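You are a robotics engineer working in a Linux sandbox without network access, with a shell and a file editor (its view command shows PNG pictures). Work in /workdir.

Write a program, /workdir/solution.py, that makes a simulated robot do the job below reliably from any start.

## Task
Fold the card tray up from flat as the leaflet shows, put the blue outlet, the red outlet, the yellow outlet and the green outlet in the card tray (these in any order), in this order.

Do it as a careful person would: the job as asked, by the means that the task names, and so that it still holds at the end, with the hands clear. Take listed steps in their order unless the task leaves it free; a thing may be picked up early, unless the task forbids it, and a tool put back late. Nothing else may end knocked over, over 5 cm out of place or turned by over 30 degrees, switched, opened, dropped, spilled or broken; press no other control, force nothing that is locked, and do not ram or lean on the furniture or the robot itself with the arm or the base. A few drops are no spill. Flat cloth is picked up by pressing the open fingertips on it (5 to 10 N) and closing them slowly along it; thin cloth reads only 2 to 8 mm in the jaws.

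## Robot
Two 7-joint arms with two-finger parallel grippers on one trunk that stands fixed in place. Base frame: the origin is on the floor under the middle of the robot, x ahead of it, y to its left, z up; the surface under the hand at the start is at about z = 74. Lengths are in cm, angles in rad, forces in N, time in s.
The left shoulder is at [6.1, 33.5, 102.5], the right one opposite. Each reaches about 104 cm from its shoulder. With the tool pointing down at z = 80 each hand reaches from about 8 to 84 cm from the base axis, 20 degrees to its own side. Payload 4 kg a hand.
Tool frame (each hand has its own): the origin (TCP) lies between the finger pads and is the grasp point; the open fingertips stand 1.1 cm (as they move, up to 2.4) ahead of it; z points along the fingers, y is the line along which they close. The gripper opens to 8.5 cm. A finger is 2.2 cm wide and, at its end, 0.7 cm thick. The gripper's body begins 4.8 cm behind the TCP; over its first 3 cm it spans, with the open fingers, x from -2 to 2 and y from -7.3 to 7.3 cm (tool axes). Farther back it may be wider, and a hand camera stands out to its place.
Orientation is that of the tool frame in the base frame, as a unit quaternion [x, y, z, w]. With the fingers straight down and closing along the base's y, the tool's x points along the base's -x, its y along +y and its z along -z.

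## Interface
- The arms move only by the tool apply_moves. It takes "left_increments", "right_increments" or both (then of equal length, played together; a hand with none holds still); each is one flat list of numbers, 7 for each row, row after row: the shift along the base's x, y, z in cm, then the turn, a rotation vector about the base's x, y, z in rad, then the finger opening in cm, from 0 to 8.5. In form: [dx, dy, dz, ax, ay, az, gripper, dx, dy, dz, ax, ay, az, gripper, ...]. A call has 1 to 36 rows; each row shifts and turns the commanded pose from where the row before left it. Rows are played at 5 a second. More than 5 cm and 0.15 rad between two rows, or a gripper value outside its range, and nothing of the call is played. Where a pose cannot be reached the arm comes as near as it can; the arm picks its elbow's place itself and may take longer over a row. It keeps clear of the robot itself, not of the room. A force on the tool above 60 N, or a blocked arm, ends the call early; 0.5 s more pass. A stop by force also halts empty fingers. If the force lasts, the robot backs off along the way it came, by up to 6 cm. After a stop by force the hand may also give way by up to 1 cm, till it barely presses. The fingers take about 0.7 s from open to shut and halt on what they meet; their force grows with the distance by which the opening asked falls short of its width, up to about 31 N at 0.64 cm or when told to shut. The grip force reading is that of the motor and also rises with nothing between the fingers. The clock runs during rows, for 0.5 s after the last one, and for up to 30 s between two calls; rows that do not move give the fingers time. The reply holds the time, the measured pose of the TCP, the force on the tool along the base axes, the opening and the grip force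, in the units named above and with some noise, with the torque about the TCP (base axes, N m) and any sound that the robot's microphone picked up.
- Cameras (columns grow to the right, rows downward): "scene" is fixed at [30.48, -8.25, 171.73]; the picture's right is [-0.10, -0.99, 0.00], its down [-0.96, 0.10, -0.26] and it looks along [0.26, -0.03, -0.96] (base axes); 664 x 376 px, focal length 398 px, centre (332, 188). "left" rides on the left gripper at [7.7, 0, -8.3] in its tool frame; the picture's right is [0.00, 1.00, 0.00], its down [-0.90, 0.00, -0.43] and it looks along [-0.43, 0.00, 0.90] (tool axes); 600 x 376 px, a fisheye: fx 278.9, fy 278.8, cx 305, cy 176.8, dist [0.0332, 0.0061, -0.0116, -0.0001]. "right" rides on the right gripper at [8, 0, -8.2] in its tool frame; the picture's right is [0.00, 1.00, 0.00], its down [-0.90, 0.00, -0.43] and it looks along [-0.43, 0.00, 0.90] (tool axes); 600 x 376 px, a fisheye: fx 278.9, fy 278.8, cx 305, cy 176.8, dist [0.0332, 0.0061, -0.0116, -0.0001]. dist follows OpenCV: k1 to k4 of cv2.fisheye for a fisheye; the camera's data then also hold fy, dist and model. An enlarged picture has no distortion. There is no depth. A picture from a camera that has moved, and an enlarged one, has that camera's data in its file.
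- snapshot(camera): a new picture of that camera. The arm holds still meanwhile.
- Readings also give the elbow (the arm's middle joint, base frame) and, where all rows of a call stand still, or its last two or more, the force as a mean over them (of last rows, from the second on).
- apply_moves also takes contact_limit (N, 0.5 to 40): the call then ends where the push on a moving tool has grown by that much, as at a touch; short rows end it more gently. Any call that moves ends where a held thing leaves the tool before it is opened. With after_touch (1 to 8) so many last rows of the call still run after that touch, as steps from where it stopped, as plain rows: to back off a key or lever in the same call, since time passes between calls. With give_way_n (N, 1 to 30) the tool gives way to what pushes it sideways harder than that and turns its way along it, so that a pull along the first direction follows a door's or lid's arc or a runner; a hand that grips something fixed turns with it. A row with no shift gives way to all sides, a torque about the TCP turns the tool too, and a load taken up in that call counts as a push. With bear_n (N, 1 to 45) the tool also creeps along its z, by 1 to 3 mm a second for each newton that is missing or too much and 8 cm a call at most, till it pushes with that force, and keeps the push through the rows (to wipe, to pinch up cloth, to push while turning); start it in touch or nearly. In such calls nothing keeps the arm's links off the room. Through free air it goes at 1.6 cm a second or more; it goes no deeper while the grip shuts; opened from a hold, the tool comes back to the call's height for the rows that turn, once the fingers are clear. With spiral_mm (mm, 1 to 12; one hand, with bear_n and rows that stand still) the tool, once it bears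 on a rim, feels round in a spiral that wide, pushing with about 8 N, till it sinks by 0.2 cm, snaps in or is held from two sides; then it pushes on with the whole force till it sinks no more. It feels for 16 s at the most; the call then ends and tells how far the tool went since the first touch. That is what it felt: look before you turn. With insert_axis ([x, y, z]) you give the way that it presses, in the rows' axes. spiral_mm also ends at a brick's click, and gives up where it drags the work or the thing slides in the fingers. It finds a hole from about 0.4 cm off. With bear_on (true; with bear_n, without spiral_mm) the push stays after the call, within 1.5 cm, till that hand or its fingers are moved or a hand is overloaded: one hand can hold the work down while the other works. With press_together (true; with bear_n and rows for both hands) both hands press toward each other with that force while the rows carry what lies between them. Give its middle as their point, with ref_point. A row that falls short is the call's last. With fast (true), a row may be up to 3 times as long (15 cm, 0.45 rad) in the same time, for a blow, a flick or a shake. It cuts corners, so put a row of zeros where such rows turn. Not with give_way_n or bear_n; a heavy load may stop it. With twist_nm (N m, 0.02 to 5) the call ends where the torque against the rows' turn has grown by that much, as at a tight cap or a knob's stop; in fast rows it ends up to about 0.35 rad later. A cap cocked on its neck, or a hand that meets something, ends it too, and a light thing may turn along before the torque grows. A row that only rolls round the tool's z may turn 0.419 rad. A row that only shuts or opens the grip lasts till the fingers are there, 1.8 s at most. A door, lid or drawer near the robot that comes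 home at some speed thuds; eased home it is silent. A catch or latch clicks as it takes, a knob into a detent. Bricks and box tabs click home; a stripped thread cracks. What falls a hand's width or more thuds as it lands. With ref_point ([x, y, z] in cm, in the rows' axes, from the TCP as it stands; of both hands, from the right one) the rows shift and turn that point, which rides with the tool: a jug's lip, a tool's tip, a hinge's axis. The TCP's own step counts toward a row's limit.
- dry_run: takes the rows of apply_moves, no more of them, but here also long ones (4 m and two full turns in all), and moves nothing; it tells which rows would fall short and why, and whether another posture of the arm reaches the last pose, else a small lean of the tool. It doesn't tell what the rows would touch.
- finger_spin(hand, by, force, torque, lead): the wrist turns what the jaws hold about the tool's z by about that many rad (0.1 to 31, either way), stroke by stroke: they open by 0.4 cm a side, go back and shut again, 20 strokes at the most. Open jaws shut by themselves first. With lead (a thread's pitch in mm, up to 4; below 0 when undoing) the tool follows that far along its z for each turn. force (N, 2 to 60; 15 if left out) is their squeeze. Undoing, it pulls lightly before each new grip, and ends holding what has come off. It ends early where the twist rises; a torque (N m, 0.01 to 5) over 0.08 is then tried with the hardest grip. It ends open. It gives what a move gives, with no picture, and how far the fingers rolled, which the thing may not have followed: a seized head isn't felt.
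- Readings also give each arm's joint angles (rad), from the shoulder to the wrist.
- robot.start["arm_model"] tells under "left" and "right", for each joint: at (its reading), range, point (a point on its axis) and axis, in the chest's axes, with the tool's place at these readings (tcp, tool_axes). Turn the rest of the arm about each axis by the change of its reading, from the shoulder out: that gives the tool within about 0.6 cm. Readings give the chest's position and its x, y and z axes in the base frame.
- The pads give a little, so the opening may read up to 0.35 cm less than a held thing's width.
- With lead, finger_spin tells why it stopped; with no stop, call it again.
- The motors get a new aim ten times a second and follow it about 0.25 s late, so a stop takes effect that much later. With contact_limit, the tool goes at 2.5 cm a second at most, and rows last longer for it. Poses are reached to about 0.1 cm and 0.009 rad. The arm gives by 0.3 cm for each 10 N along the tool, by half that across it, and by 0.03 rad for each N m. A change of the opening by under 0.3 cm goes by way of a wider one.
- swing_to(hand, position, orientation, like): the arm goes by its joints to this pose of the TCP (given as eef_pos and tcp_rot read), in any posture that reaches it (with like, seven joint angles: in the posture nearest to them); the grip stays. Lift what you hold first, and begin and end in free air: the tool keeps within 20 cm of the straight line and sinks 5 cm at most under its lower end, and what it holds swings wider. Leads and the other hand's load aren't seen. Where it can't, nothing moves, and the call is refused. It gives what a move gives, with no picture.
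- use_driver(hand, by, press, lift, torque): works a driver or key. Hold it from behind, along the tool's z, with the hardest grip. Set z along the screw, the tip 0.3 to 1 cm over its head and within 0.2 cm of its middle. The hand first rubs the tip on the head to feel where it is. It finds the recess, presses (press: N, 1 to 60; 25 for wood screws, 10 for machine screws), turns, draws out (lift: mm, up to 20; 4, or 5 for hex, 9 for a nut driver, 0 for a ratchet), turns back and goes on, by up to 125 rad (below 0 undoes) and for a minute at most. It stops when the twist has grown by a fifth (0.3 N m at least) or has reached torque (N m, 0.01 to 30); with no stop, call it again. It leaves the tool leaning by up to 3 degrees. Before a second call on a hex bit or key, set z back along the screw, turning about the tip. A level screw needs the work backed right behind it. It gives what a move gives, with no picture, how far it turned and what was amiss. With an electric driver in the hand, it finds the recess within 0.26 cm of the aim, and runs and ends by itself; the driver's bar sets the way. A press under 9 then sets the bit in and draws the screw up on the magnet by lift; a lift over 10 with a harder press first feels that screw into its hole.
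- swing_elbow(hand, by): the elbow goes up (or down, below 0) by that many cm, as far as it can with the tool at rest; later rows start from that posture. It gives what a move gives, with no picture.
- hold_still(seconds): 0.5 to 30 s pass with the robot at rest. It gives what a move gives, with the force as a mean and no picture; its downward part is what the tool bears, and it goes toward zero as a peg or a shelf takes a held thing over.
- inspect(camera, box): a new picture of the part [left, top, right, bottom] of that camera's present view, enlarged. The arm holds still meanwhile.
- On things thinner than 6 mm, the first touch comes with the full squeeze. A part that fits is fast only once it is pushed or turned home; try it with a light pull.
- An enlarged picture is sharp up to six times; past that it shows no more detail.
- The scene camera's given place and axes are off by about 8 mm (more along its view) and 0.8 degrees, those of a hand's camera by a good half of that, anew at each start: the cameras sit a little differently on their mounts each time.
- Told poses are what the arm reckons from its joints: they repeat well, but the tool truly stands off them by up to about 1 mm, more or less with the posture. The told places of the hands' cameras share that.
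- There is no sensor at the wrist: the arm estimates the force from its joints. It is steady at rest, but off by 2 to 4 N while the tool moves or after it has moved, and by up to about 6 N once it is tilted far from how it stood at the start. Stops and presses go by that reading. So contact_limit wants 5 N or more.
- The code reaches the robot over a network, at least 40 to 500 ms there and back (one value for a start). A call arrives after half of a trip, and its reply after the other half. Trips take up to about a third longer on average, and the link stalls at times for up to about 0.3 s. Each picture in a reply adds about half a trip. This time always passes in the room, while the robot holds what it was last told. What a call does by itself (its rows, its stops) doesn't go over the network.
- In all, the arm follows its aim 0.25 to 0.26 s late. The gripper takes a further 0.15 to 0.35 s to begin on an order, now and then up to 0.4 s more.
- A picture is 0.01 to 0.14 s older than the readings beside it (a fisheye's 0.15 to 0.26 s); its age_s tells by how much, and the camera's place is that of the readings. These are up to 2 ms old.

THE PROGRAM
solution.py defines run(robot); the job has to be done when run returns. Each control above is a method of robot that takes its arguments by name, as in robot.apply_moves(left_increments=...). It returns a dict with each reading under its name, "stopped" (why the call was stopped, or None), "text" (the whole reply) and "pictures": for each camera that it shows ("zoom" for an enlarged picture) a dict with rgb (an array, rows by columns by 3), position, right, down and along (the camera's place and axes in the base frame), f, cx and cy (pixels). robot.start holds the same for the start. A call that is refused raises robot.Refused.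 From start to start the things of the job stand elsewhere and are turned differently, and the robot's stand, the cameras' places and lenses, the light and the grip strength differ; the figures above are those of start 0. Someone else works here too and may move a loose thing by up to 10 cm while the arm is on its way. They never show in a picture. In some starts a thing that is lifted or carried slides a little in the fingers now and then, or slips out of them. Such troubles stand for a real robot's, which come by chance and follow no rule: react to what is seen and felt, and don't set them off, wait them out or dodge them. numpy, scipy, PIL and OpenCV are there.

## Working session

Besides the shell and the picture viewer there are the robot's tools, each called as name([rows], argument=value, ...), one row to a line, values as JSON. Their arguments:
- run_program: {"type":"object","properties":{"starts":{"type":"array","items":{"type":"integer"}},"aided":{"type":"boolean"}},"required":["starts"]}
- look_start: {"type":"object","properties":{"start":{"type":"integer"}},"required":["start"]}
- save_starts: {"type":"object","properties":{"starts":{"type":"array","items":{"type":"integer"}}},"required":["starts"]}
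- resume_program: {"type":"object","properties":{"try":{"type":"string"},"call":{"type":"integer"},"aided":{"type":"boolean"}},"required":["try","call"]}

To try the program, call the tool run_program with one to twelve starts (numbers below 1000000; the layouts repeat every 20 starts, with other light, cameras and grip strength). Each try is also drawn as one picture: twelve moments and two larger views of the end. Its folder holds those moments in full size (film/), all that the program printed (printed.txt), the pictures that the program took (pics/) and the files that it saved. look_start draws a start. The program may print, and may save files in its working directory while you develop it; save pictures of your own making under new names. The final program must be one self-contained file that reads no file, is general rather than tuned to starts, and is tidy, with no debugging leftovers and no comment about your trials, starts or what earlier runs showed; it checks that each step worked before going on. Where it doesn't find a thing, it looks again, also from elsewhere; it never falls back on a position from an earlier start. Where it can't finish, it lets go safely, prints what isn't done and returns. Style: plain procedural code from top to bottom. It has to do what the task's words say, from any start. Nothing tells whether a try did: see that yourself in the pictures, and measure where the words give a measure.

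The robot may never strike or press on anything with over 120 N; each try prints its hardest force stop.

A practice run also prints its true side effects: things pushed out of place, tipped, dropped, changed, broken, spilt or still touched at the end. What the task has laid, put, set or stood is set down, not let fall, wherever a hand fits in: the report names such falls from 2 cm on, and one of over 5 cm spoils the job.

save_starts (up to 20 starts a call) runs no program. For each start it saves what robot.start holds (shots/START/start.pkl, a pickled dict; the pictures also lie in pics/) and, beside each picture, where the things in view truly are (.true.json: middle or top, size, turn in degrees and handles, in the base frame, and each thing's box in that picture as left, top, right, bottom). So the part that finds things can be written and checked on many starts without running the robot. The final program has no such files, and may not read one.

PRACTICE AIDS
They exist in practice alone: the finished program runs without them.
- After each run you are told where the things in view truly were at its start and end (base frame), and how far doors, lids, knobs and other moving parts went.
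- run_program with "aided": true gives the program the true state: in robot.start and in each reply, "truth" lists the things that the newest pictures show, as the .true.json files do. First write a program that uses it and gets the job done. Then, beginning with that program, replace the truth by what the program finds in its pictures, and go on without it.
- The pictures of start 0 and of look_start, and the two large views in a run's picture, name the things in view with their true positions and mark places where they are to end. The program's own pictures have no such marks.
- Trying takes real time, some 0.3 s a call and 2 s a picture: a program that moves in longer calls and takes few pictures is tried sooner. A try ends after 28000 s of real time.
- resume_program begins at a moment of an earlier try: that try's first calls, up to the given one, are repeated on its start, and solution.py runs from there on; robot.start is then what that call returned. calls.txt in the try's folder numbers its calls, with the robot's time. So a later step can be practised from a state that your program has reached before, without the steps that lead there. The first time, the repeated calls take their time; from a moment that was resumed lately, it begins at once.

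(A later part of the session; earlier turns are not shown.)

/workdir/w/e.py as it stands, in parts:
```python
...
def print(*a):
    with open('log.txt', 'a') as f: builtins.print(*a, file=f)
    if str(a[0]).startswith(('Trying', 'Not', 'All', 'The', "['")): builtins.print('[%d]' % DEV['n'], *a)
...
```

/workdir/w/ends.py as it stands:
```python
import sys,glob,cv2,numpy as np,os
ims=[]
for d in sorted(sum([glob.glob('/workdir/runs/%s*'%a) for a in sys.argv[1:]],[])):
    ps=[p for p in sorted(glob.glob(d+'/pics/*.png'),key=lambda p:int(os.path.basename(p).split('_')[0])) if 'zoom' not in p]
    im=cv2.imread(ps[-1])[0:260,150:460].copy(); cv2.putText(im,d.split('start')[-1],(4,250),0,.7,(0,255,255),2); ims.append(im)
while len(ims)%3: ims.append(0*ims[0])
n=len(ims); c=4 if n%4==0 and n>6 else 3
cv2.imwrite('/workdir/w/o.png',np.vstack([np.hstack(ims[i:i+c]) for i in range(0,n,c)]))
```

run_program(starts=[140,141,142,143,144,145,146,147,148,149])

```text
start 140: the program ran to its end; ended at 1121 s after 412 calls; force stops 0; side effects: none; picture: runs/069_start140/film.png
truly, at the start (base frame, cm): card tray middle [49.2, -6.3, 74.1], turned -57.0 degrees; blue outlet middle [69.3, 11.7, 76.9], turned -44.0 degrees; card tray inside top [49.5, -6.0, 74.3], turned -57.0 degrees; red outlet middle [70.5, -10.8, 76.9], turned -93.0 degrees; yellow outlet middle [72.0, -19.6, 76.9], turned 168.0 degrees; green outlet middle [73.7, -30.9, 76.9], turned -110.0 degrees; card tray left back ear middle [50.1, 10.5, 74.1], turned to 0.0 degrees (shut 90.0, open 0.0); card tray left wall top middle [39.4, 8.8, 74.1], turned to 0.0 degrees (shut 90.0, open 0.0); card tray left outer wall middle [41.4, 5.7, 74.1], turned to 0.0 degrees (shut 90.0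, open 0.0); card tray left inner wall middle [37.3, 11.9, 74.1], turned to 0.0 degrees (shut 90.0, open 0.0); card tray right front ear middle [48.2, -23.0, 74.1], turned to 0.0 degrees (shut 90.0, open 0.0); card tray back wall middle [57.6, -0.8, 74.1], turned to 0.0 degrees (shut 90.0, open 0.0); card tray right wall top middle [59.0, -21.3, 74.1], turned to 0.0 degrees (shut 90.0, open 0.0); card tray right outer wall middle [57.0, -18.2, 74.1], turned to 0.0 degrees (shut 90.0, open 0.0); card tray right inner wall middle [61.0, -24.4, 74.1], turned to 0.0 degrees (shut 90.0, open 0.0); card tray front wall middle [40.7, -11.8, 74.1], turned to 0.0 degrees (shut 90.0, open 0.0)
truly, at the end (base frame, cm): card tray middle [49.8, -0.1, 74.1], turned -75.0 degrees; blue outlet middle [45.9, 2.7, 77.2], turned 15.0 degrees; card tray inside top [50.2, 0.0, 74.3], turned -75.0 degrees; red outlet middle [47.8, -4.5, 77.2], turned -164.0 degrees; yellow outlet middle [53.9, -2.8, 77.2], turned -164.0 degrees; green outlet middle [51.6, 5.4, 77.2], turned -164.0 degrees; lamp barrel middle [60.4, -63.5, 75.6], turned -90.0 degrees; frosted lens middle [60.4, -72.5, 75.2], turned -90.0 degrees
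truly, parts that move: card tray left back ear turns from 90 (shut) to 0 (open) degrees: 0 at the start, -32.1 to 145.7 on the way, 89.6 at the end; card tray left wall top turns from 90 (shut) to 0 (open) degrees: 0 at the start, 0 to 97.8 on the way, 86.1 at the end; card tray left outer wall turns from 90 (shut) to 0 (open) degrees: 0 at the start, 0 to 90.4 on the way, 89.6 at the end; card tray left inner wall turns from 90 (shut) to 0 (open) degrees: 0 at the start, 0 to 109.9 on the way, 93.2 at the end; card tray right front ear turns from 90 (shut) to 0 (open) degrees: 0 at the start, -27.9 to 145.7 on the way, 89.6 at the end; card tray back wall turns from 90 (shut) to 0 (open) degrees: 0 at the start, 0 to 148.1 on the way, 86 at the end; card tray right wall top turns from 90 (shut) to 0 (open) degrees: 0 at the start, 0 to 98.4 on the way, 86.7 at the end; card tray right outer wall turns from 90 (shut) to 0 (open) degrees: 0 at the start, 0 to 90.4 on the way, 89.6 at the end
All done.

start 141: the program ran to its end; ended at 1006 s after 409 calls; force stops 0; side effects: none; picture: runs/069_start141/film.png
truly, at the start (base frame, cm): card tray middle [41.4, 14.0, 74.1], turned -77.0 degrees; blue outlet middle [63.6, 16.2, 76.9], turned -17.0 degrees; card tray inside top [41.7, 14.1, 74.3], turned -77.0 degrees; red outlet middle [67.3, 3.5, 76.9], turned -79.0 degrees; yellow outlet middle [72.2, 17.3, 76.9], turned -1.0 degrees; green outlet middle [60.6, -14.7, 76.9], turned -63.0 degrees; card tray right inner wall middle [46.4, -7.1, 74.1], turned to 0.0 degrees (shut 90.0, open 0.0); card tray right wall top middle [45.5, -3.5, 74.1], turned to 0.0 degrees (shut 90.0, open 0.0); card tray right outer wall middle [44.7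, 0.1, 74.1], turned to 0.0 degrees (shut 90.0, open 0.0); card tray right back ear middle [54.1, 3.1, 74.1], turned to 0.0 degrees (shut 90.0, open 0.0); card tray right front ear middle [34.8, -1.5, 74.1], turned to 0.0 degrees (shut 90.0, open 0.0); card tray left wall top middle [37.2, 31.5, 74.1], turned to 0.0 degrees (shut 90.0, open 0.0); card tray left inner wall middle [36.3, 35.0, 74.1], turned to 0.0 degrees (shut 90.0, open 0.0); card tray left back ear middle [47.9, 29.4, 74.1], turned to 0.0 degrees (shut 90.0, open 0.0); card tray left outer wall middle [38.1, 27.8, 74.1], turned to 0.0 degrees (shut 90.0, open 0.0); card tray left front ear middle [28.6, 24.8, 74.1], turned to 0.0 degrees (shut 90.0, open 0.0)
truly, at the end (base frame, cm): card tray middle [46.5, 17.4, 74.1], turned -90.0 degrees; blue outlet middle [43.3, 21.0, 77.2], turned 0.0 degrees; card tray inside top [46.9, 17.4, 74.3], turned -90.0 degrees; red outlet middle [49.8, 12.6, 77.2], turned 0.0 degrees; yellow outlet middle [49.5, 21.2, 77.2], turned 0.0 degrees; green outlet middle [43.3, 12.5, 77.2], turned 1.0 degrees; lamp barrel middle [55.4, -48.5, 75.6], turned -90.0 degrees; frosted lens middle [55.4, -57.5, 75.2], turned -90.0 degrees; card tray left wall top middle [46.5, 27.9, 81.0], turned to 87.9 degrees (shut 90.0, open 0.0); card tray left front ear middle [42.6, 27.9, 77.6], turned to 89.6 degrees (shut 90.0, open 0.0); card tray left outer wall middle [46.5, 28.3, 77.6], turned to 89.6 degrees (shut 90.0, open 0.0); glare ring middle [55.4, -66.5, 74.9], turned -90.0 degrees; card tray left inner wall middle [46.5, 27.6, 77.6], turned to 91.5 degrees (shut 90.0, open 0.0); card tray left back ear middle [50.3, 28.0, 77.6], turned to 89.6 degrees (shut 90.0, open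 0.0); heat sink middle [67.4, -55.5, 75.2], turned -90.0 degrees; diode board middle [65.4, -66.0, 74.9], turned -90.0 degrees
truly, parts that move: card tray right inner wall turns from 90 (shut) to 0 (open) degrees: 0 at the start, 0 to 108.9 on the way, 93.7 at the end; card tray right wall top turns from 90 (shut) to 0 (open) degrees: 0 at the start, 0 to 97.5 on the way, 85.7 at the end; card tray right outer wall turns from 90 (shut) to 0 (open) degrees: 0 at the start, 0 to 90.4 on the way, 89.6 at the end; card tray right back ear turns from 90 (shut) to 0 (open) degrees: 0 at the start, -38.3 to 145.9 on the way, 89.6 at the end; card tray right front ear turns from 90 (shut) to 0 (open) degrees: 0 at the start, -32.6 to 144.7 on the way, 89.6 at the end; card tray left wall top turns from 90 (shut) to 0 (open) degrees: 0 at the start, 0 to 97.5 on the way, 87.9 at the end; card tray left inner wall turns from 90 (shut) to 0 (open) degrees: 0 at the start, 0 to 110.1 on the way, 91.5 at the end; card tray left back ear turns from 90 (shut) to 0 (open) degrees: 0 at the start, -38.3 to 145.7 on the way, 89.6 at the end
All done.

start 142: the program ran to its end; ended at 939 s after 410 calls; force stops 0; side effects: none; picture: runs/069_start142/film.png
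truly, at the start (base frame, cm): card tray middle [43.9, 1.6, 74.1], turned -97.0 degrees; blue outlet middle [64.0, 14.1, 76.9], turned -163.0 degrees; card tray inside top [44.3, 1.6, 74.3], turned -97.0 degrees; red outlet middle [62.6, 2.5, 76.9], turned -98.0 degrees; yellow outlet middle [59.3, -14.4, 76.9], turned 11.0 degrees; green outlet middle [58.9, -24.9, 76.9], turned -103.0 degrees; card tray left wall top middle [46.2, 19.5, 74.1], turned to 0.0 degrees (shut 90.0, open 0.0); card tray left inner wall middle [46.7, 23.1, 74.1], turned to 0.0 degrees (shut 90.0, open 0.0); card tray left outer wall middle [45.7, 15.8, 74.1], turned to 0.0 degrees (shut 90.0, open 0.0); card tray left front ear middle [35.8, 16.3, 74.1], turned to 0.0 degrees (shut 90.0, open 0.0); card tray right inner wall middle [41.1, -19.8, 74.1], turned to 0.0 degrees (shut 90.0, open 0.0); card tray right wall top middle [41.5, -16.2, 74.1], turned to 0.0 degrees (shut 90.0, open 0.0); card tray left back ear middle [55.5, 13.7, 74.1], turned to 0.0 degrees (shut 90.0, open 0.0); card tray right back ear middle [52.0, -13.0, 74.1], turned to 0.0 degrees (shut 90.0, open 0.0); card tray right outer wall middle [42.0, -12.5, 74.1], turned to 0.0 degrees (shut 90.0, open 0.0); card tray front wall middle [33.9, 3.0, 74.1], turned to 0.0 degrees (shut 90.0, open 0.0)
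truly, at the end (base frame, cm): card tray middle [42.0, 5.3, 74.1], turned -94.0 degrees; blue outlet middle [45.6, 9.9, 77.2], turned 175.0 degrees; card tray inside top [42.4, 5.2, 74.3], turned -94.0 degrees; red outlet middle [44.8, 1.5, 77.2], turned 175.0 degrees; yellow outlet middle [38.6, 0.5, 77.2], turned -5.0 degrees; green outlet middle [39.5, 10.3, 77.2], turned 176.0 degrees; lamp barrel middle [50.4, -63.5, 75.6], turned -90.0 degrees; frosted lens middle [50.4, -72.5, 75.2], turned -90.0 degrees; heat sink middle [62.4, -70.5, 75.2], turned -90.0 degrees; card tray left wall top middle [42.8, 15.8, 81.0], turned to 88.8 degrees (shut 90.0, open 0.0); glare ring middle [50.4, -81.5, 74.9], turned -90.0 degrees; card tray left front ear middle [38.9, 16.1, 77.6], turned to 89.6 degrees (shut 90.0, open 0.0); card tray left outer wall middle [42.8, 16.1, 77.6], turned to 89.6 degrees (shut 90.0, open 0.0)
truly, parts that move: card tray left wall top turns from 90 (shut) to 0 (open) degrees: 0 at the start, -0.2 to 97.6 on the way, 88.8 at the end; card tray left inner wall turns from 90 (shut) to 0 (open) degrees: 0 at the start, -0.1 to 110.5 on the way, 90.6 at the end; card tray left outer wall turns from 90 (shut) to 0 (open) degrees: 0 at the start, 0 to 90.4 on the way, 89.6 at the end; card tray left front ear turns from 90 (shut) to 0 (open) degrees: 0 at the start, -40.9 to 145.3 on the way, 89.6 at the end; card tray right inner wall turns from 90 (shut) to 0 (open) degrees: 0 at the start, 0 to 107.5 on the way, 91.5 at the end; card tray right wall top turns from 90 (shut) to 0 (open) degrees: 0 at the start, 0 to 96.5 on the way, 87.9 at the end; card tray left back ear turns from 90 (shut) to 0 (open) degrees: 0 at the start, -27.9 to 146.3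 on the way, 89.6 at the end; card tray right back ear turns from 90 (shut) to 0 (open) degrees: 0 at the start, -27.9 to 145.2 on the way, 89.6 at the end
All done.

start 143: the program ran to its end; ended at 1039 s after 444 calls; force stops 0; side effects: none; picture: runs/069_start143/film.png
truly, at the start (base frame, cm): card tray middle [42.7, 2.4, 74.1], turned -69.0 degrees; blue outlet middle [58.9, 28.6, 76.9], turned 17.0 degrees; card tray inside top [43.1, 2.6, 74.3], turned -69.0 degrees; red outlet middle [69.3, 17.4, 76.9], turned -165.0 degrees; yellow outlet middle [68.0, 4.7, 76.9], turned -17.0 degrees; green outlet middle [64.1, -8.8, 76.9], turned -97.0 degrees; card tray right wall top middle [49.2, -14.3, 74.1], turned to 0.0 degrees (shut 90.0, open 0.0); card tray right inner wall middle [50.5, -17.8, 74.1], turned to 0.0 degrees (shut 90.0, open 0.0); card tray right outer wall middle [47.9, -10.9, 74.1], turned to 0.0 degrees (shut 90.0, open 0.0); card tray right back ear middle [56.8, -6.6, 74.1], turned to 0.0 degrees (shut 90.0, open 0.0); card tray right front ear middle [38.3, -13.7, 74.1], turned to 0.0 degrees (shut 90.0, open 0.0); card tray back wall middle [52.1, 6.1, 74.1], turned to 0.0 degrees (shut 90.0, open 0.0); card tray front wall middle [33.3, -1.2, 74.1], turned to 0.0 degrees (shut 90.0, open 0.0); card tray left back ear middle [47.1, 18.6, 74.1], turned to 0.0 degrees (shut 90.0, open 0.0); card tray left inner wall middle [34.9, 22.6, 74.1], turned to 0.0 degrees (shut 90.0, open 0.0); card tray left wall top middle [36.2, 19.2, 74.1], turned to 0.0 degrees (shut 90.0, open 0.0)
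truly, at the end (base frame, cm): card tray middle [43.4, 9.1, 74.1], turned -80.0 degrees; blue outlet middle [39.7, 12.3, 77.2], turned 10.0 degrees; card tray inside top [43.8, 9.2, 74.3], turned -80.0 degrees; red outlet middle [45.7, 14.6, 77.2], turned -169.0 degrees; yellow outlet middle [47.2, 4.8, 77.2], turned 9.0 degrees; green outlet middle [41.2, 4.9, 77.2], turned -169.0 degrees; lamp barrel middle [55.4, -48.5, 75.6], turned -90.0 degrees; frosted lens middle [55.4, -57.5, 75.2], turned -90.0 degrees; glare ring middle [55.4, -66.5, 74.9], turned -90.0 degrees; card tray left wall top middle [41.6, 19.5, 81.0], turned to 88.6 degrees (shut 90.0, open 0.0); heat sink middle [67.4, -55.5, 75.2], turned -90.0 degrees; card tray left outer wall middle [41.5, 19.8, 77.6], turned to 89.6 degrees (shut 90.0, open 0.0); card tray left back ear middle [45.4, 20.1, 77.6], turned to 89.6 degrees (shut 90.0, open 0.0); card tray left inner wall middle [41.7, 19.1, 77.6], turned to 90.8 degrees (shut 90.0, open 0.0); card tray left front ear middle [37.8, 18.8, 77.6], turned to 89.6 degrees (shut 90.0, open 0.0); diode board middle [65.4, -66.0, 74.9], turned -90.0 degrees
truly, parts that move: card tray right wall top turns from 90 (shut) to 0 (open) degrees: 0 at the start, 0 to 97.8 on the way, 86.2 at the end; card tray right inner wall turns from 90 (shut) to 0 (open) degrees: 0 at the start, 0 to 110.1 on the way, 93.2 at the end; card tray right outer wall turns from 90 (shut) to 0 (open) degrees: 0 at the start, 0 to 90.4 on the way, 89.6 at the end; card tray right back ear turns from 90 (shut) to 0 (open) degrees: 0 at the start, -29 to 144.8 on the way, 89.6 at the end; card tray right front ear turns from 90 (shut) to 0 (open) degrees: 0 at the start, -42.4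 to 145.2 on the way, 89.6 at the end; card tray back wall turns from 90 (shut) to 0 (open) degrees: 0 at the start, 0 to 147.4 on the way, 86 at the end; card tray front wall turns from 90 (shut) to 0 (open) degrees: 0 at the start, 0 to 150.7 on the way, 86.7 at the end; card tray left back ear turns from 90 (shut) to 0 (open) degrees: 0 at the start, -29 to 144.2 on the way, 89.6 at the end
All done.

start 144: the program ran to its end; ended at 1077 s after 412 calls; force stops 0; side effects: none; picture: runs/069_start144/film.png
truly, at the start (base frame, cm): card tray middle [38.5, 1.5, 74.1], turned -70.0 degrees; blue outlet middle [60.3, 24.1, 76.9], turned 143.0 degrees; card tray inside top [38.9, 1.6, 74.3], turned -70.0 degrees; red outlet middle [62.6, 8.7, 76.9], turned 91.0 degrees; yellow outlet middle [60.7, -6.5, 76.9], turned 153.0 degrees; green outlet middle [74.0, -16.4, 76.9], turned 139.0 degrees; card tray right wall top middle [44.6, -15.4, 74.1], turned to 0.0 degrees (shut 90.0, open 0.0); card tray right outer wall middle [43.3, -11.9, 74.1], turned to 0.0 degrees (shut 90.0, open 0.0); card tray right inner wall middle [45.8, -18.9, 74.1], turned to 0.0 degrees (shut 90.0, open 0.0); card tray left back ear middle [43.3, 17.6, 74.1], turned to 0.0 degrees (shut 90.0, open 0.0); card tray right front ear middle [33.7, -14.5, 74.1], turned to 0.0 degrees (shut 90.0, open 0.0); card tray right back ear middle [52.4, -7.8, 74.1], turned to 0.0 degrees (shut 90.0, open 0.0); card tray left outer wall middle [33.7, 14.9, 74.1], turned to 0.0 degrees (shut 90.0, open 0.0); card tray left wall top middle [32.5, 18.4, 74.1], turned to 0.0 degrees (shut 90.0, open 0.0); card tray back wall middle [48.0, 4.9, 74.1], turned to 0.0 degrees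 (shut 90.0, open 0.0); card tray left inner wall middle [31.2, 21.9, 74.1], turned to 0.0 degrees (shut 90.0, open 0.0)
truly, at the end (base frame, cm): card tray middle [45.1, 7.9, 74.1], turned -80.0 degrees; blue outlet middle [41.2, 12.1, 77.2], turned -170.0 degrees; card tray inside top [45.5, 8.0, 74.3], turned -80.0 degrees; red outlet middle [49.0, 3.7, 77.2], turned 10.0 degrees; yellow outlet middle [42.4, 3.5, 77.2], turned -170.0 degrees; green outlet middle [47.2, 13.2, 77.2], turned -170.0 degrees; lamp barrel middle [50.4, -53.5, 75.6], turned -90.0 degrees; frosted lens middle [50.4, -62.5, 75.2], turned -90.0 degrees; glare ring middle [50.4, -71.5, 74.9], turned -90.0 degrees; heat sink middle [62.4, -60.5, 75.2], turned -90.0 degrees; card tray left wall top middle [43.2, 18.3, 81.0], turned to 88.6 degrees (shut 90.0, open 0.0); diode board middle [60.4, -71.0, 74.9], turned -90.0 degrees; card tray left outer wall middle [43.2, 18.6, 77.6], turned to 89.6 degrees (shut 90.0, open 0.0); card tray left back ear middle [47.0, 18.9, 77.6], turned to 89.6 degrees (shut 90.0, open 0.0); card tray left front ear middle [39.4, 17.6, 77.6], turned to 89.6 degrees (shut 90.0, open 0.0); card tray left inner wall middle [43.3, 17.9, 77.6], turned to 90.8 degrees (shut 90.0, open 0.0)
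truly, parts that move: card tray right wall top turns from 90 (shut) to 0 (open) degrees: 0 at the start, 0 to 97.8 on the way, 86.7 at the end; card tray right outer wall turns from 90 (shut) to 0 (open) degrees: 0 at the start, 0 to 90.4 on the way, 89.6 at the end; card tray right inner wall turns from 90 (shut) to 0 (open) degrees: 0 at the start, 0 to 108.5 on the way, 92.7 at the end; card tray left back ear turns from 90 (shut) to 0 (open) degrees: 0 at the start, -34 to 146.3 on the way, 89.6 at the end; card tray right front ear turns from 90 (shut) to 0 (open) degrees: 0 at the start, -28.5 to 144.5 on the way, 89.6 at the end; card tray right back ear turns from 90 (shut) to 0 (open) degrees: 0 at the start, -34 to 145.9 on the way, 89.6 at the end; card tray left outer wall turns from 90 (shut) to 0 (open) degrees: 0 at the start, 0 to 90.4 on the way, 89.6 at the end; card tray left wall top turns from 90 (shut) to 0 (open) degrees: 0 at the start, 0 to 97.8 on the way, 88.6 at the end
All done.

start 145: the program ran to its end; ended at 959 s after 417 calls; force stops 0; side effects: none; picture: runs/069_start145/film.png
truly, at the start (base frame, cm): card tray middle [40.4, -8.9, 74.1], turned -72.0 degrees; blue outlet middle [70.5, 12.7, 76.9], turned 75.0 degrees; card tray inside top [40.7, -8.8, 74.3], turned -72.0 degrees; red outlet middle [65.1, -1.0, 76.9], turned 166.0 degrees; yellow outlet middle [64.0, -11.7, 76.9], turned -60.0 degrees; green outlet middle [60.8, -27.5, 76.9], turned -49.0 degrees; card tray left back ear middle [45.5, 7.0, 74.1], turned to 0.0 degrees (shut 90.0, open 0.0); card tray right wall top middle [46.0, -26.0, 74.1], turned to 0.0 degrees (shut 90.0, open 0.0); card tray right outer wall middle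 [44.8, -22.4, 74.1], turned to 0.0 degrees (shut 90.0, open 0.0); card tray right inner wall middle [47.2, -29.5, 74.1], turned to 0.0 degrees (shut 90.0, open 0.0); card tray right back ear middle [54.0, -18.6, 74.1], turned to 0.0 degrees (shut 90.0, open 0.0); card tray back wall middle [49.9, -5.7, 74.1], turned to 0.0 degrees (shut 90.0, open 0.0); card tray right front ear middle [35.2, -24.8, 74.1], turned to 0.0 degrees (shut 90.0, open 0.0); card tray left outer wall middle [35.9, 4.6, 74.1], turned to 0.0 degrees (shut 90.0, open 0.0); card tray left wall top middle [34.7, 8.2, 74.1], turned to 0.0 degrees (shut 90.0, open 0.0); card tray left inner wall middle [33.6, 11.7, 74.1], turned to 0.0 degrees (shut 90.0, open 0.0)
truly, at the end (base frame, cm): card tray middle [41.1, -3.1, 74.1], turned -80.0 degrees; blue outlet middle [43.5, 1.2, 77.2], turned 9.0 degrees; card tray inside top [41.5, -3.1, 74.3], turned -80.0 degrees; red outlet middle [44.6, -6.2, 77.2], turned -170.0 degrees; yellow outlet middle [37.4, 0.1, 77.2], turned 10.0 degrees; green outlet middle [38.8, -8.5, 77.2], turned 10.0 degrees; lamp barrel middle [50.4, -63.5, 75.6], turned -90.0 degrees; frosted lens middle [50.4, -72.5, 75.2], turned -90.0 degrees; heat sink middle [62.4, -70.5, 75.2], turned -90.0 degrees; glare ring middle [50.4, -81.5, 74.9], turned -90.0 degrees
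truly, parts that move: card tray left back ear turns from 90 (shut) to 0 (open) degrees: 0 at the start, -27.9 to 145.1 on the way, 89.6 at the end; card tray right wall top turns from 90 (shut) to 0 (open) degrees: 0 at the start, 0 to 98.2 on the way, 88.1 at the end; card tray right outer wall turns from 90 (shut) to 0 (open) degrees: 0 at the start, 0 to 90.4 on the way, 89.6 at the end; card tray right inner wall turns from 90 (shut) to 0 (open) degrees: 0 at the start, 0 to 109.7 on the way, 91.3 at the end; card tray right back ear turns from 90 (shut) to 0 (open) degrees: 0 at the start, -27.9 to 145.1 on the way, 89.6 at the end; card tray back wall turns from 90 (shut) to 0 (open) degrees: 0 at the start, 0 to 147.1 on the way, 85.9 at the end; card tray right front ear turns from 90 (shut) to 0 (open) degrees: 0 at the start, -27.9 to 144.2 on the way, 89.6 at the end; card tray left outer wall turns from 90 (shut) to 0 (open) degrees: 0 at the start, 0 to 90.4 on the way, 89.6 at the end
All done.

start 146: the program ran to its end; ended at 1070 s after 453 calls; force stops 0; side effects: none; picture: runs/069_start146/film.png
truly, at the start (base frame, cm): card tray middle [45.7, 18.7, 74.1], turned -106.0 degrees; blue outlet middle [64.6, 22.2, 76.9], turned -6.0 degrees; card tray inside top [46.0, 18.6, 74.3], turned -106.0 degrees; red outlet middle [64.4, 3.9, 76.9], turned -172.0 degrees; yellow outlet middle [68.4, -17.6, 76.9], turned -115.0 degrees; green outlet middle [63.2, -7.9, 76.9], turned -159.0 degrees; card tray left outer wall middle [49.5, 32.4, 74.1], turned to 0.0 degrees (shut 90.0, open 0.0); card tray left wall top middle [50.5, 36.0, 74.1], turned to 0.0 degrees (shut 90.0, open 0.0); card tray left front ear middle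 [39.7, 34.4, 74.1], turned to 0.0 degrees (shut 90.0, open 0.0); card tray left back ear middle [58.9, 29.0, 74.1], turned to 0.0 degrees (shut 90.0, open 0.0); card tray front wall middle [36.0, 21.4, 74.1], turned to 0.0 degrees (shut 90.0, open 0.0); card tray left inner wall middle [51.5, 39.6, 74.1], turned to 0.0 degrees (shut 90.0, open 0.0); card tray back wall middle [55.3, 16.0, 74.1], turned to 0.0 degrees (shut 90.0, open 0.0); card tray right inner wall middle [39.8, -2.1, 74.1], turned to 0.0 degrees (shut 90.0, open 0.0); card tray right back ear middle [51.6, 3.1, 74.1], turned to 0.0 degrees (shut 90.0, open 0.0); card tray right wall top middle [40.8, 1.4, 74.1], turned to 0.0 degrees (shut 90.0, open 0.0)
truly, at the end (base frame, cm): card tray middle [44.5, 16.0, 74.1], turned -105.0 degrees; blue outlet middle [42.5, 20.5, 77.2], turned -15.0 degrees; card tray inside top [44.9, 15.9, 74.3], turned -105.0 degrees; red outlet middle [46.6, 11.7, 77.2], turned 165.0 degrees; yellow outlet middle [48.8, 20.0, 77.2], turned 165.0 degrees; green outlet middle [40.6, 13.4, 77.2], turned 165.0 degrees; lamp barrel middle [55.4, -48.5, 75.6], turned -90.0 degrees; frosted lens middle [55.4, -57.5, 75.2], turned -90.0 degrees; card tray left wall top middle [47.2, 26.2, 81.0], turned to 86.8 degrees (shut 90.0, open 0.0); card tray left front ear middle [43.5, 27.2, 77.6], turned to 89.6 degrees (shut 90.0, open 0.0); glare ring middle [55.4, -66.5, 74.9], turned -90.0 degrees; card tray left outer wall middle [47.3, 26.5, 77.6], turned to 89.6 degrees (shut 90.0, open 0.0); card tray left inner wall middle [47.1, 25.8, 77.6], turned to 92.6 degrees (shut 90.0, open 0.0); card tray left back ear middle [51.0, 25.2, 77.6], turned to 89.6 degrees (shut 90.0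, open 0.0); heat sink middle [67.4, -55.5, 75.2], turned -90.0 degrees; diode board middle [65.4, -66.0, 74.9], turned -90.0 degrees
truly, parts that move: card tray left outer wall turns from 90 (shut) to 0 (open) degrees: 0 at the start, 0 to 90.4 on the way, 89.6 at the end; card tray left wall top turns from 90 (shut) to 0 (open) degrees: 0 at the start, -0.1 to 97.6 on the way, 86.8 at the end; card tray left front ear turns from 90 (shut) to 0 (open) degrees: 0 at the start, -28.3 to 146.9 on the way, 89.6 at the end; card tray left back ear turns from 90 (shut) to 0 (open) degrees: 0 at the start, -27.9 to 144.5 on the way, 89.6 at the end; card tray front wall turns from 90 (shut) to 0 (open) degrees: 0 at the start, 0 to 147.3 on the way, 85.8 at the end; card tray left inner wall turns from 90 (shut) to 0 (open) degrees: 0 at the start, 0 to 110.5 on the way, 92.6 at the end; card tray back wall turns from 90 (shut) to 0 (open) degrees: 0 at the start, 0 to 147 on the way, 85.8 at the end; card tray right inner wall turns from 90 (shut) to 0 (open) degrees: 0 at the start, 0 to 108.9 on the way, 94.1 at the end
Trying again, since the tabs are not in their slots
All done.

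start 147: the program ran to its end; ended at 1073 s after 472 calls; force stops 0; side effects: none; picture: runs/069_start147/film.png
truly, at the start (base frame, cm): card tray middle [58.7, 8.0, 74.1], turned -93.0 degrees; blue outlet middle [75.1, 2.7, 76.9], turned 87.0 degrees; card tray inside top [59.1, 8.0, 74.3], turned -93.0 degrees; red outlet middle [79.5, 11.8, 76.9], turned 38.0 degrees; yellow outlet middle [77.6, -9.3, 76.9], turned 68.0 degrees; green outlet middle [68.8, -16.4, 76.9], turned 85.0 degrees; card tray right inner wall middle [57.6, -13.6, 74.2], turned to 0.0 degrees (shut 90.0, open 0.0); card tray right wall top middle [57.8, -10.0, 74.2], turned to 0.0 degrees (shut 90.0, open 0.0); card tray right front ear middle [48.1, -5.0, 74.1], turned to 0.0 degrees (shut 90.0, open 0.0); card tray right outer wall middle [58.0, -6.2, 74.2], turned to 0.0 degrees (shut 90.0, open 0.0); card tray right back ear middle [67.9, -6.0, 74.1], turned to 0.0 degrees (shut 90.0, open 0.0); card tray left front ear middle [49.4, 22.0, 74.1], turned to 0.0 degrees (shut 90.0, open 0.0); card tray front wall middle [48.6, 8.5, 74.1], turned to 0.0 degrees (shut 90.0, open 0.0); card tray left outer wall middle [59.4, 22.2, 74.1], turned to 0.0 degrees (shut 90.0, open 0.0); card tray left wall top middle [59.5, 26.0, 74.1], turned to 0.0 degrees (shut 90.0, open 0.0); card tray left inner wall middle [59.7, 29.6, 74.1], turned to 0.0 degrees (shut 90.0, open 0.0)
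truly, at the end (base frame, cm): card tray middle [55.3, 14.2, 74.1], turned -90.0 degrees; blue outlet middle [52.5, 17.8, 77.2], turned 0.0 degrees; card tray inside top [55.7, 14.2, 74.3], turned -90.0 degrees; red outlet middle [58.5, 17.9, 77.2], turned -1.0 degrees; yellow outlet middle [58.4, 9.2, 77.2], turned -2.0 degrees; green outlet middle [52.3, 9.3, 77.2], turned 1.0 degrees; lamp barrel middle [65.4, -48.5, 75.6], turned -90.0 degrees; card tray left wall top middle [55.3, 24.7, 81.0], turned to 86.8 degrees (shut 90.0, open 0.0); frosted lens middle [65.4, -57.5, 75.2], turned -90.0 degrees; card tray left front ear middle [51.5, 24.7, 77.6], turned to 89.6 degrees (shut 90.0, open 0.0); card tray left outer wall middle [55.3, 25.0, 77.6], turned to 89.6 degrees (shut 90.0, open 0.0); card tray left inner wall middle [55.3, 24.3, 77.6], turned to 92.6 degrees (shut 90.0, open 0.0); glare ring middle [65.4, -66.5, 74.9], turned -90.0 degrees; card tray left back ear middle [59.1, 24.7, 77.6], turned to 89.6 degrees (shut 90.0, open 0.0)
truly, parts that move: card tray right inner wall turns from 90 (shut) to 0 (open) degrees: 0 at the start, 0 to 109.1 on the way, 95.5 at the end; card tray right wall top turns from 90 (shut) to 0 (open) degrees: 0 at the start, 0 to 97.8 on the way, 83.9 at the end; card tray right front ear turns from 90 (shut) to 0 (open) degrees: 0 at the start, -36 to 145.9 on the way, 89.6 at the end; card tray right outer wall turns from 90 (shut) to 0 (open) degrees: 0 at the start, 0 to 90.4 on the way, 89.6 at the end; card tray right back ear turns from 90 (shut) to 0 (open) degrees: 0 at the start, -26.5 to 143.7 on the way, 89.6 at the end; card tray left front ear turns from 90 (shut) to 0 (open) degrees: 0 at the start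, -36 to 146 on the way, 89.6 at the end; card tray front wall turns from 90 (shut) to 0 (open) degrees: 0 at the start, 0 to 149.1 on the way, 87.2 at the end; card tray left outer wall turns from 90 (shut) to 0 (open) degrees: 0 at the start, 0 to 90.5 on the way, 89.6 at the end
Trying again, since the yellow outlet is not where the hand looks
All done.

start 148: the program ran to its end; ended at 1026 s after 452 calls; force stops 0; side effects: none; picture: runs/069_start148/film.png
truly, at the start (base frame, cm): card tray middle [39.1, 3.3, 74.1], turned 122.0 degrees; blue outlet middle [50.5, 37.6, 76.9], turned -147.0 degrees; card tray inside top [38.8, 3.1, 74.3], turned 122.0 degrees; red outlet middle [58.2, 23.6, 76.9], turned -83.0 degrees; yellow outlet middle [60.8, 1.2, 76.9], turned 87.0 degrees; green outlet middle [74.1, -7.3, 76.9], turned -58.0 degrees; card tray left wall top middle [48.6, -12.0, 74.1], turned to 0.0 degrees (shut 90.0, open 0.0); card tray left outer wall middle [46.6, -8.8, 74.1], turned to 0.0 degrees (shut 90.0, open 0.0); card tray left back ear middle [37.7, -13.4, 74.1], turned to 0.0 degrees (shut 90.0, open 0.0); card tray left inner wall middle [50.5, -15.1, 74.1], turned to 0.0 degrees (shut 90.0, open 0.0); card tray left front ear middle [54.6, -2.9, 74.1], turned to 0.0 degrees (shut 90.0, open 0.0); card tray right front ear middle [40.5, 20.0, 74.1], turned to 0.0 degrees (shut 90.0, open 0.0); card tray back wall middle [30.5, -1.9, 74.1], turned to 0.0 degrees (shut 90.0, open 0.0); card tray front wall middle [47.7, 8.6, 74.1], turned to 0.0 degrees (shut 90.0, open 0.0); card tray leaflet middle [81.2, 20.2, 87.3], turned -90.0 degrees; card tray right inner wall middle [27.7, 21.8, 74.1], turned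 to 0.0 degrees (shut 90.0, open 0.0)
truly, at the end (base frame, cm): card tray middle [42.4, 11.0, 74.1], turned 105.0 degrees; blue outlet middle [37.9, 15.0, 77.2], turned -164.0 degrees; card tray inside top [42.0, 10.9, 74.3], turned 105.0 degrees; red outlet middle [40.3, 6.5, 77.2], turned -165.0 degrees; yellow outlet middle [46.7, 7.0, 77.2], turned 15.0 degrees; green outlet middle [44.6, 15.4, 77.2], turned 15.0 degrees; frosted lens middle [50.4, -52.5, 75.2], turned -90.0 degrees; lamp barrel middle [50.4, -43.5, 75.6], turned -90.0 degrees; glare ring middle [50.4, -61.5, 74.9], turned -90.0 degrees; heat sink middle [62.4, -50.5, 75.2], turned -90.0 degrees; diode board middle [60.4, -61.0, 74.9], turned -90.0 degrees; card tray right wall top middle [39.6, 21.1, 81.0], turned to 88.8 degrees (shut 90.0, open 0.0); card tray right front ear middle [43.4, 22.1, 77.6], turned to 89.5 degrees (shut 90.0, open 0.0); card tray right outer wall middle [39.5, 21.4, 77.6], turned to 89.6 degrees (shut 90.0, open 0.0); downlight bezel middle [55.4, -75.0, 77.3], turned -90.0 degrees; card tray right inner wall middle [39.7, 20.8, 77.6], turned to 90.6 degrees (shut 90.0, open 0.0)
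truly, parts that move: card tray left wall top turns from 90 (shut) to 0 (open) degrees: 0 at the start, 0 to 98.1 on the way, 85.9 at the end; card tray left outer wall turns from 90 (shut) to 0 (open) degrees: 0 at the start, 0 to 90.4 on the way, 89.6 at the end; card tray left back ear turns from 90 (shut) to 0 (open) degrees: 0 at the start, -31.9 to 144.7 on the way, 89.6 at the end; card tray left inner wall turns from 90 (shut) to 0 (open) degrees: 0 at the start, 0 to 109.4 on the way, 93.5 at the end; card tray left front ear turns from 90 (shut) to 0 (open) degrees: 0 at the start, -27.9 to 142.9 on the way, 89.6 at the end; card tray right front ear turns from 90 (shut) to 0 (open) degrees: 0 at the start, -27.9 to 143.6 on the way, 89.5 at the end; card tray back wall turns from 90 (shut) to 0 (open) degrees: 0 at the start, 0 to 148.1 on the way, 85.9 at the end; card tray front wall turns from 90 (shut) to 0 (open) degrees: 0 at the start, 0 to 147.1 on the way, 85.9 at the end
All done.

start 149: the program ran to its end; ended at 1080 s after 415 calls; force stops 0; side effects: none; picture: runs/069_start149/film.png
truly, at the start (base frame, cm): card tray middle [40.1, -0.7, 74.1], turned -98.0 degrees; blue outlet middle [67.7, 24.2, 76.9], turned 162.0 degrees; card tray inside top [40.5, -0.8, 74.3], turned -98.0 degrees; red outlet middle [65.1, 10.0, 76.9], turned -111.0 degrees; yellow outlet middle [68.8, -3.8, 76.9], turned 26.0 degrees; green outlet middle [66.4, -20.0, 76.9], turned -12.0 degrees; card tray right back ear middle [48.2, -15.4, 74.1], turned to 0.0 degrees (shut 90.0, open 0.0); card tray right inner wall middle [37.2, -22.2, 74.1], turned to 0.0 degrees (shut 90.0, open 0.0); card tray right wall top middle [37.7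, -18.5, 74.1], turned to 0.0 degrees (shut 90.0, open 0.0); card tray right outer wall middle [38.2, -14.8, 74.1], turned to 0.0 degrees (shut 90.0, open 0.0); card tray left inner wall middle [43.0, 20.8, 74.1], turned to 0.0 degrees (shut 90.0, open 0.0); card tray left wall top middle [42.5, 17.1, 74.1], turned to 0.0 degrees (shut 90.0, open 0.0); card tray left back ear middle [51.8, 11.3, 74.1], turned to 0.0 degrees (shut 90.0, open 0.0); card tray left outer wall middle [42.0, 13.4, 74.1], turned to 0.0 degrees (shut 90.0, open 0.0); card tray back wall middle [50.1, -2.0, 74.1], turned to 0.0 degrees (shut 90.0, open 0.0); card tray right front ear middle [28.5, -12.8, 74.1], turned to 0.0 degrees (shut 90.0, open 0.0)
truly, at the end (base frame, cm): card tray middle [40.7, 5.3, 74.1], turned -90.0 degrees; blue outlet middle [44.1, 10.3, 77.2], turned 180.0 degrees; card tray inside top [41.1, 5.3, 74.3], turned -90.0 degrees; red outlet middle [37.5, 10.4, 77.2], turned 180.0 degrees; yellow outlet middle [43.7, 0.5, 77.2], turned -1.0 degrees; green outlet middle [37.7, 0.5, 77.2], turned 0.0 degrees; lamp barrel middle [55.4, -58.5, 75.6], turned -90.0 degrees; frosted lens middle [55.4, -67.5, 75.2], turned -90.0 degrees; glare ring middle [55.4, -76.5, 74.9], turned -90.0 degrees; card tray left wall top middle [40.7, 15.8, 81.0], turned to 88.4 degrees (shut 90.0, open 0.0); heat sink middle [67.4, -65.5, 75.2], turned -90.0 degrees; card tray left outer wall middle [40.7, 16.1, 77.6], turned to 89.6 degrees (shut 90.0, open 0.0); card tray left front ear middle [36.9, 15.8, 77.6], turned to 89.6 degrees (shut 90.0, open 0.0)
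truly, parts that move: card tray right back ear turns from 90 (shut) to 0 (open) degrees: 0 at the start, -28.7 to 143 on the way, 89.6 at the end; card tray right inner wall turns from 90 (shut) to 0 (open) degrees: 0 at the start, 0 to 109.2 on the way, 91.8 at the end; card tray right wall top turns from 90 (shut) to 0 (open) degrees: 0 at the start, 0 to 98 on the way, 87.6 at the end; card tray right outer wall turns from 90 (shut) to 0 (open) degrees: 0 at the start, 0 to 90.4 on the way, 89.6 at the end; card tray left inner wall turns from 90 (shut) to 0 (open) degrees: 0 at the start, 0 to 109.5 on the way, 91 at the end; card tray left wall top turns from 90 (shut) to 0 (open) degrees: 0 at the start, 0 to 97.7 on the way, 88.4 at the end; card tray left back ear turns from 90 (shut) to 0 (open) degrees: 0 at the start, -28.7 to 144.6 on the way, 89.6 at the end; card tray left outer wall turns from 90 (shut) to 0 (open) degrees: 0 at the start, 0 to 90.4 on the way, 89.6 at the end
All done.
```

```bash
cd /workdir; python3 w/ends.py 069
```

```text
(no output)
```

View /workdir/w/o.png

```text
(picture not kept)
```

```bash
cd /workdir; cmp solution.py w/final_v3.py && echo "solution.py = final_v3"; python3 - <<'Q'
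import glob,os,cv2,numpy as np
ps=sorted(glob.glob('/workdir/runs/069_start147/pics/*zoom*.png'),key=lambda p:int(os.path.basename(p).split('_')[0]))
ims=[]
for p in ps:
    im=cv2.resize(cv2.imread(p),(200,200),interpolation=cv2.INTER_AREA); cv2.putText(im,os.path.basename(p).split('_')[0],(3,18),0,.6,(255,0,255),2); ims.append(im)
while len(ims)%6: ims.append(0*ims[0])
cv2.imwrite('/workdir/w/o.png',np.vstack([np.hstack(ims[i:i+6]) for i in range(0,len(ims),6)]))
print(len(ps))
Q
```

```text
solution.py = final_v3
11
```

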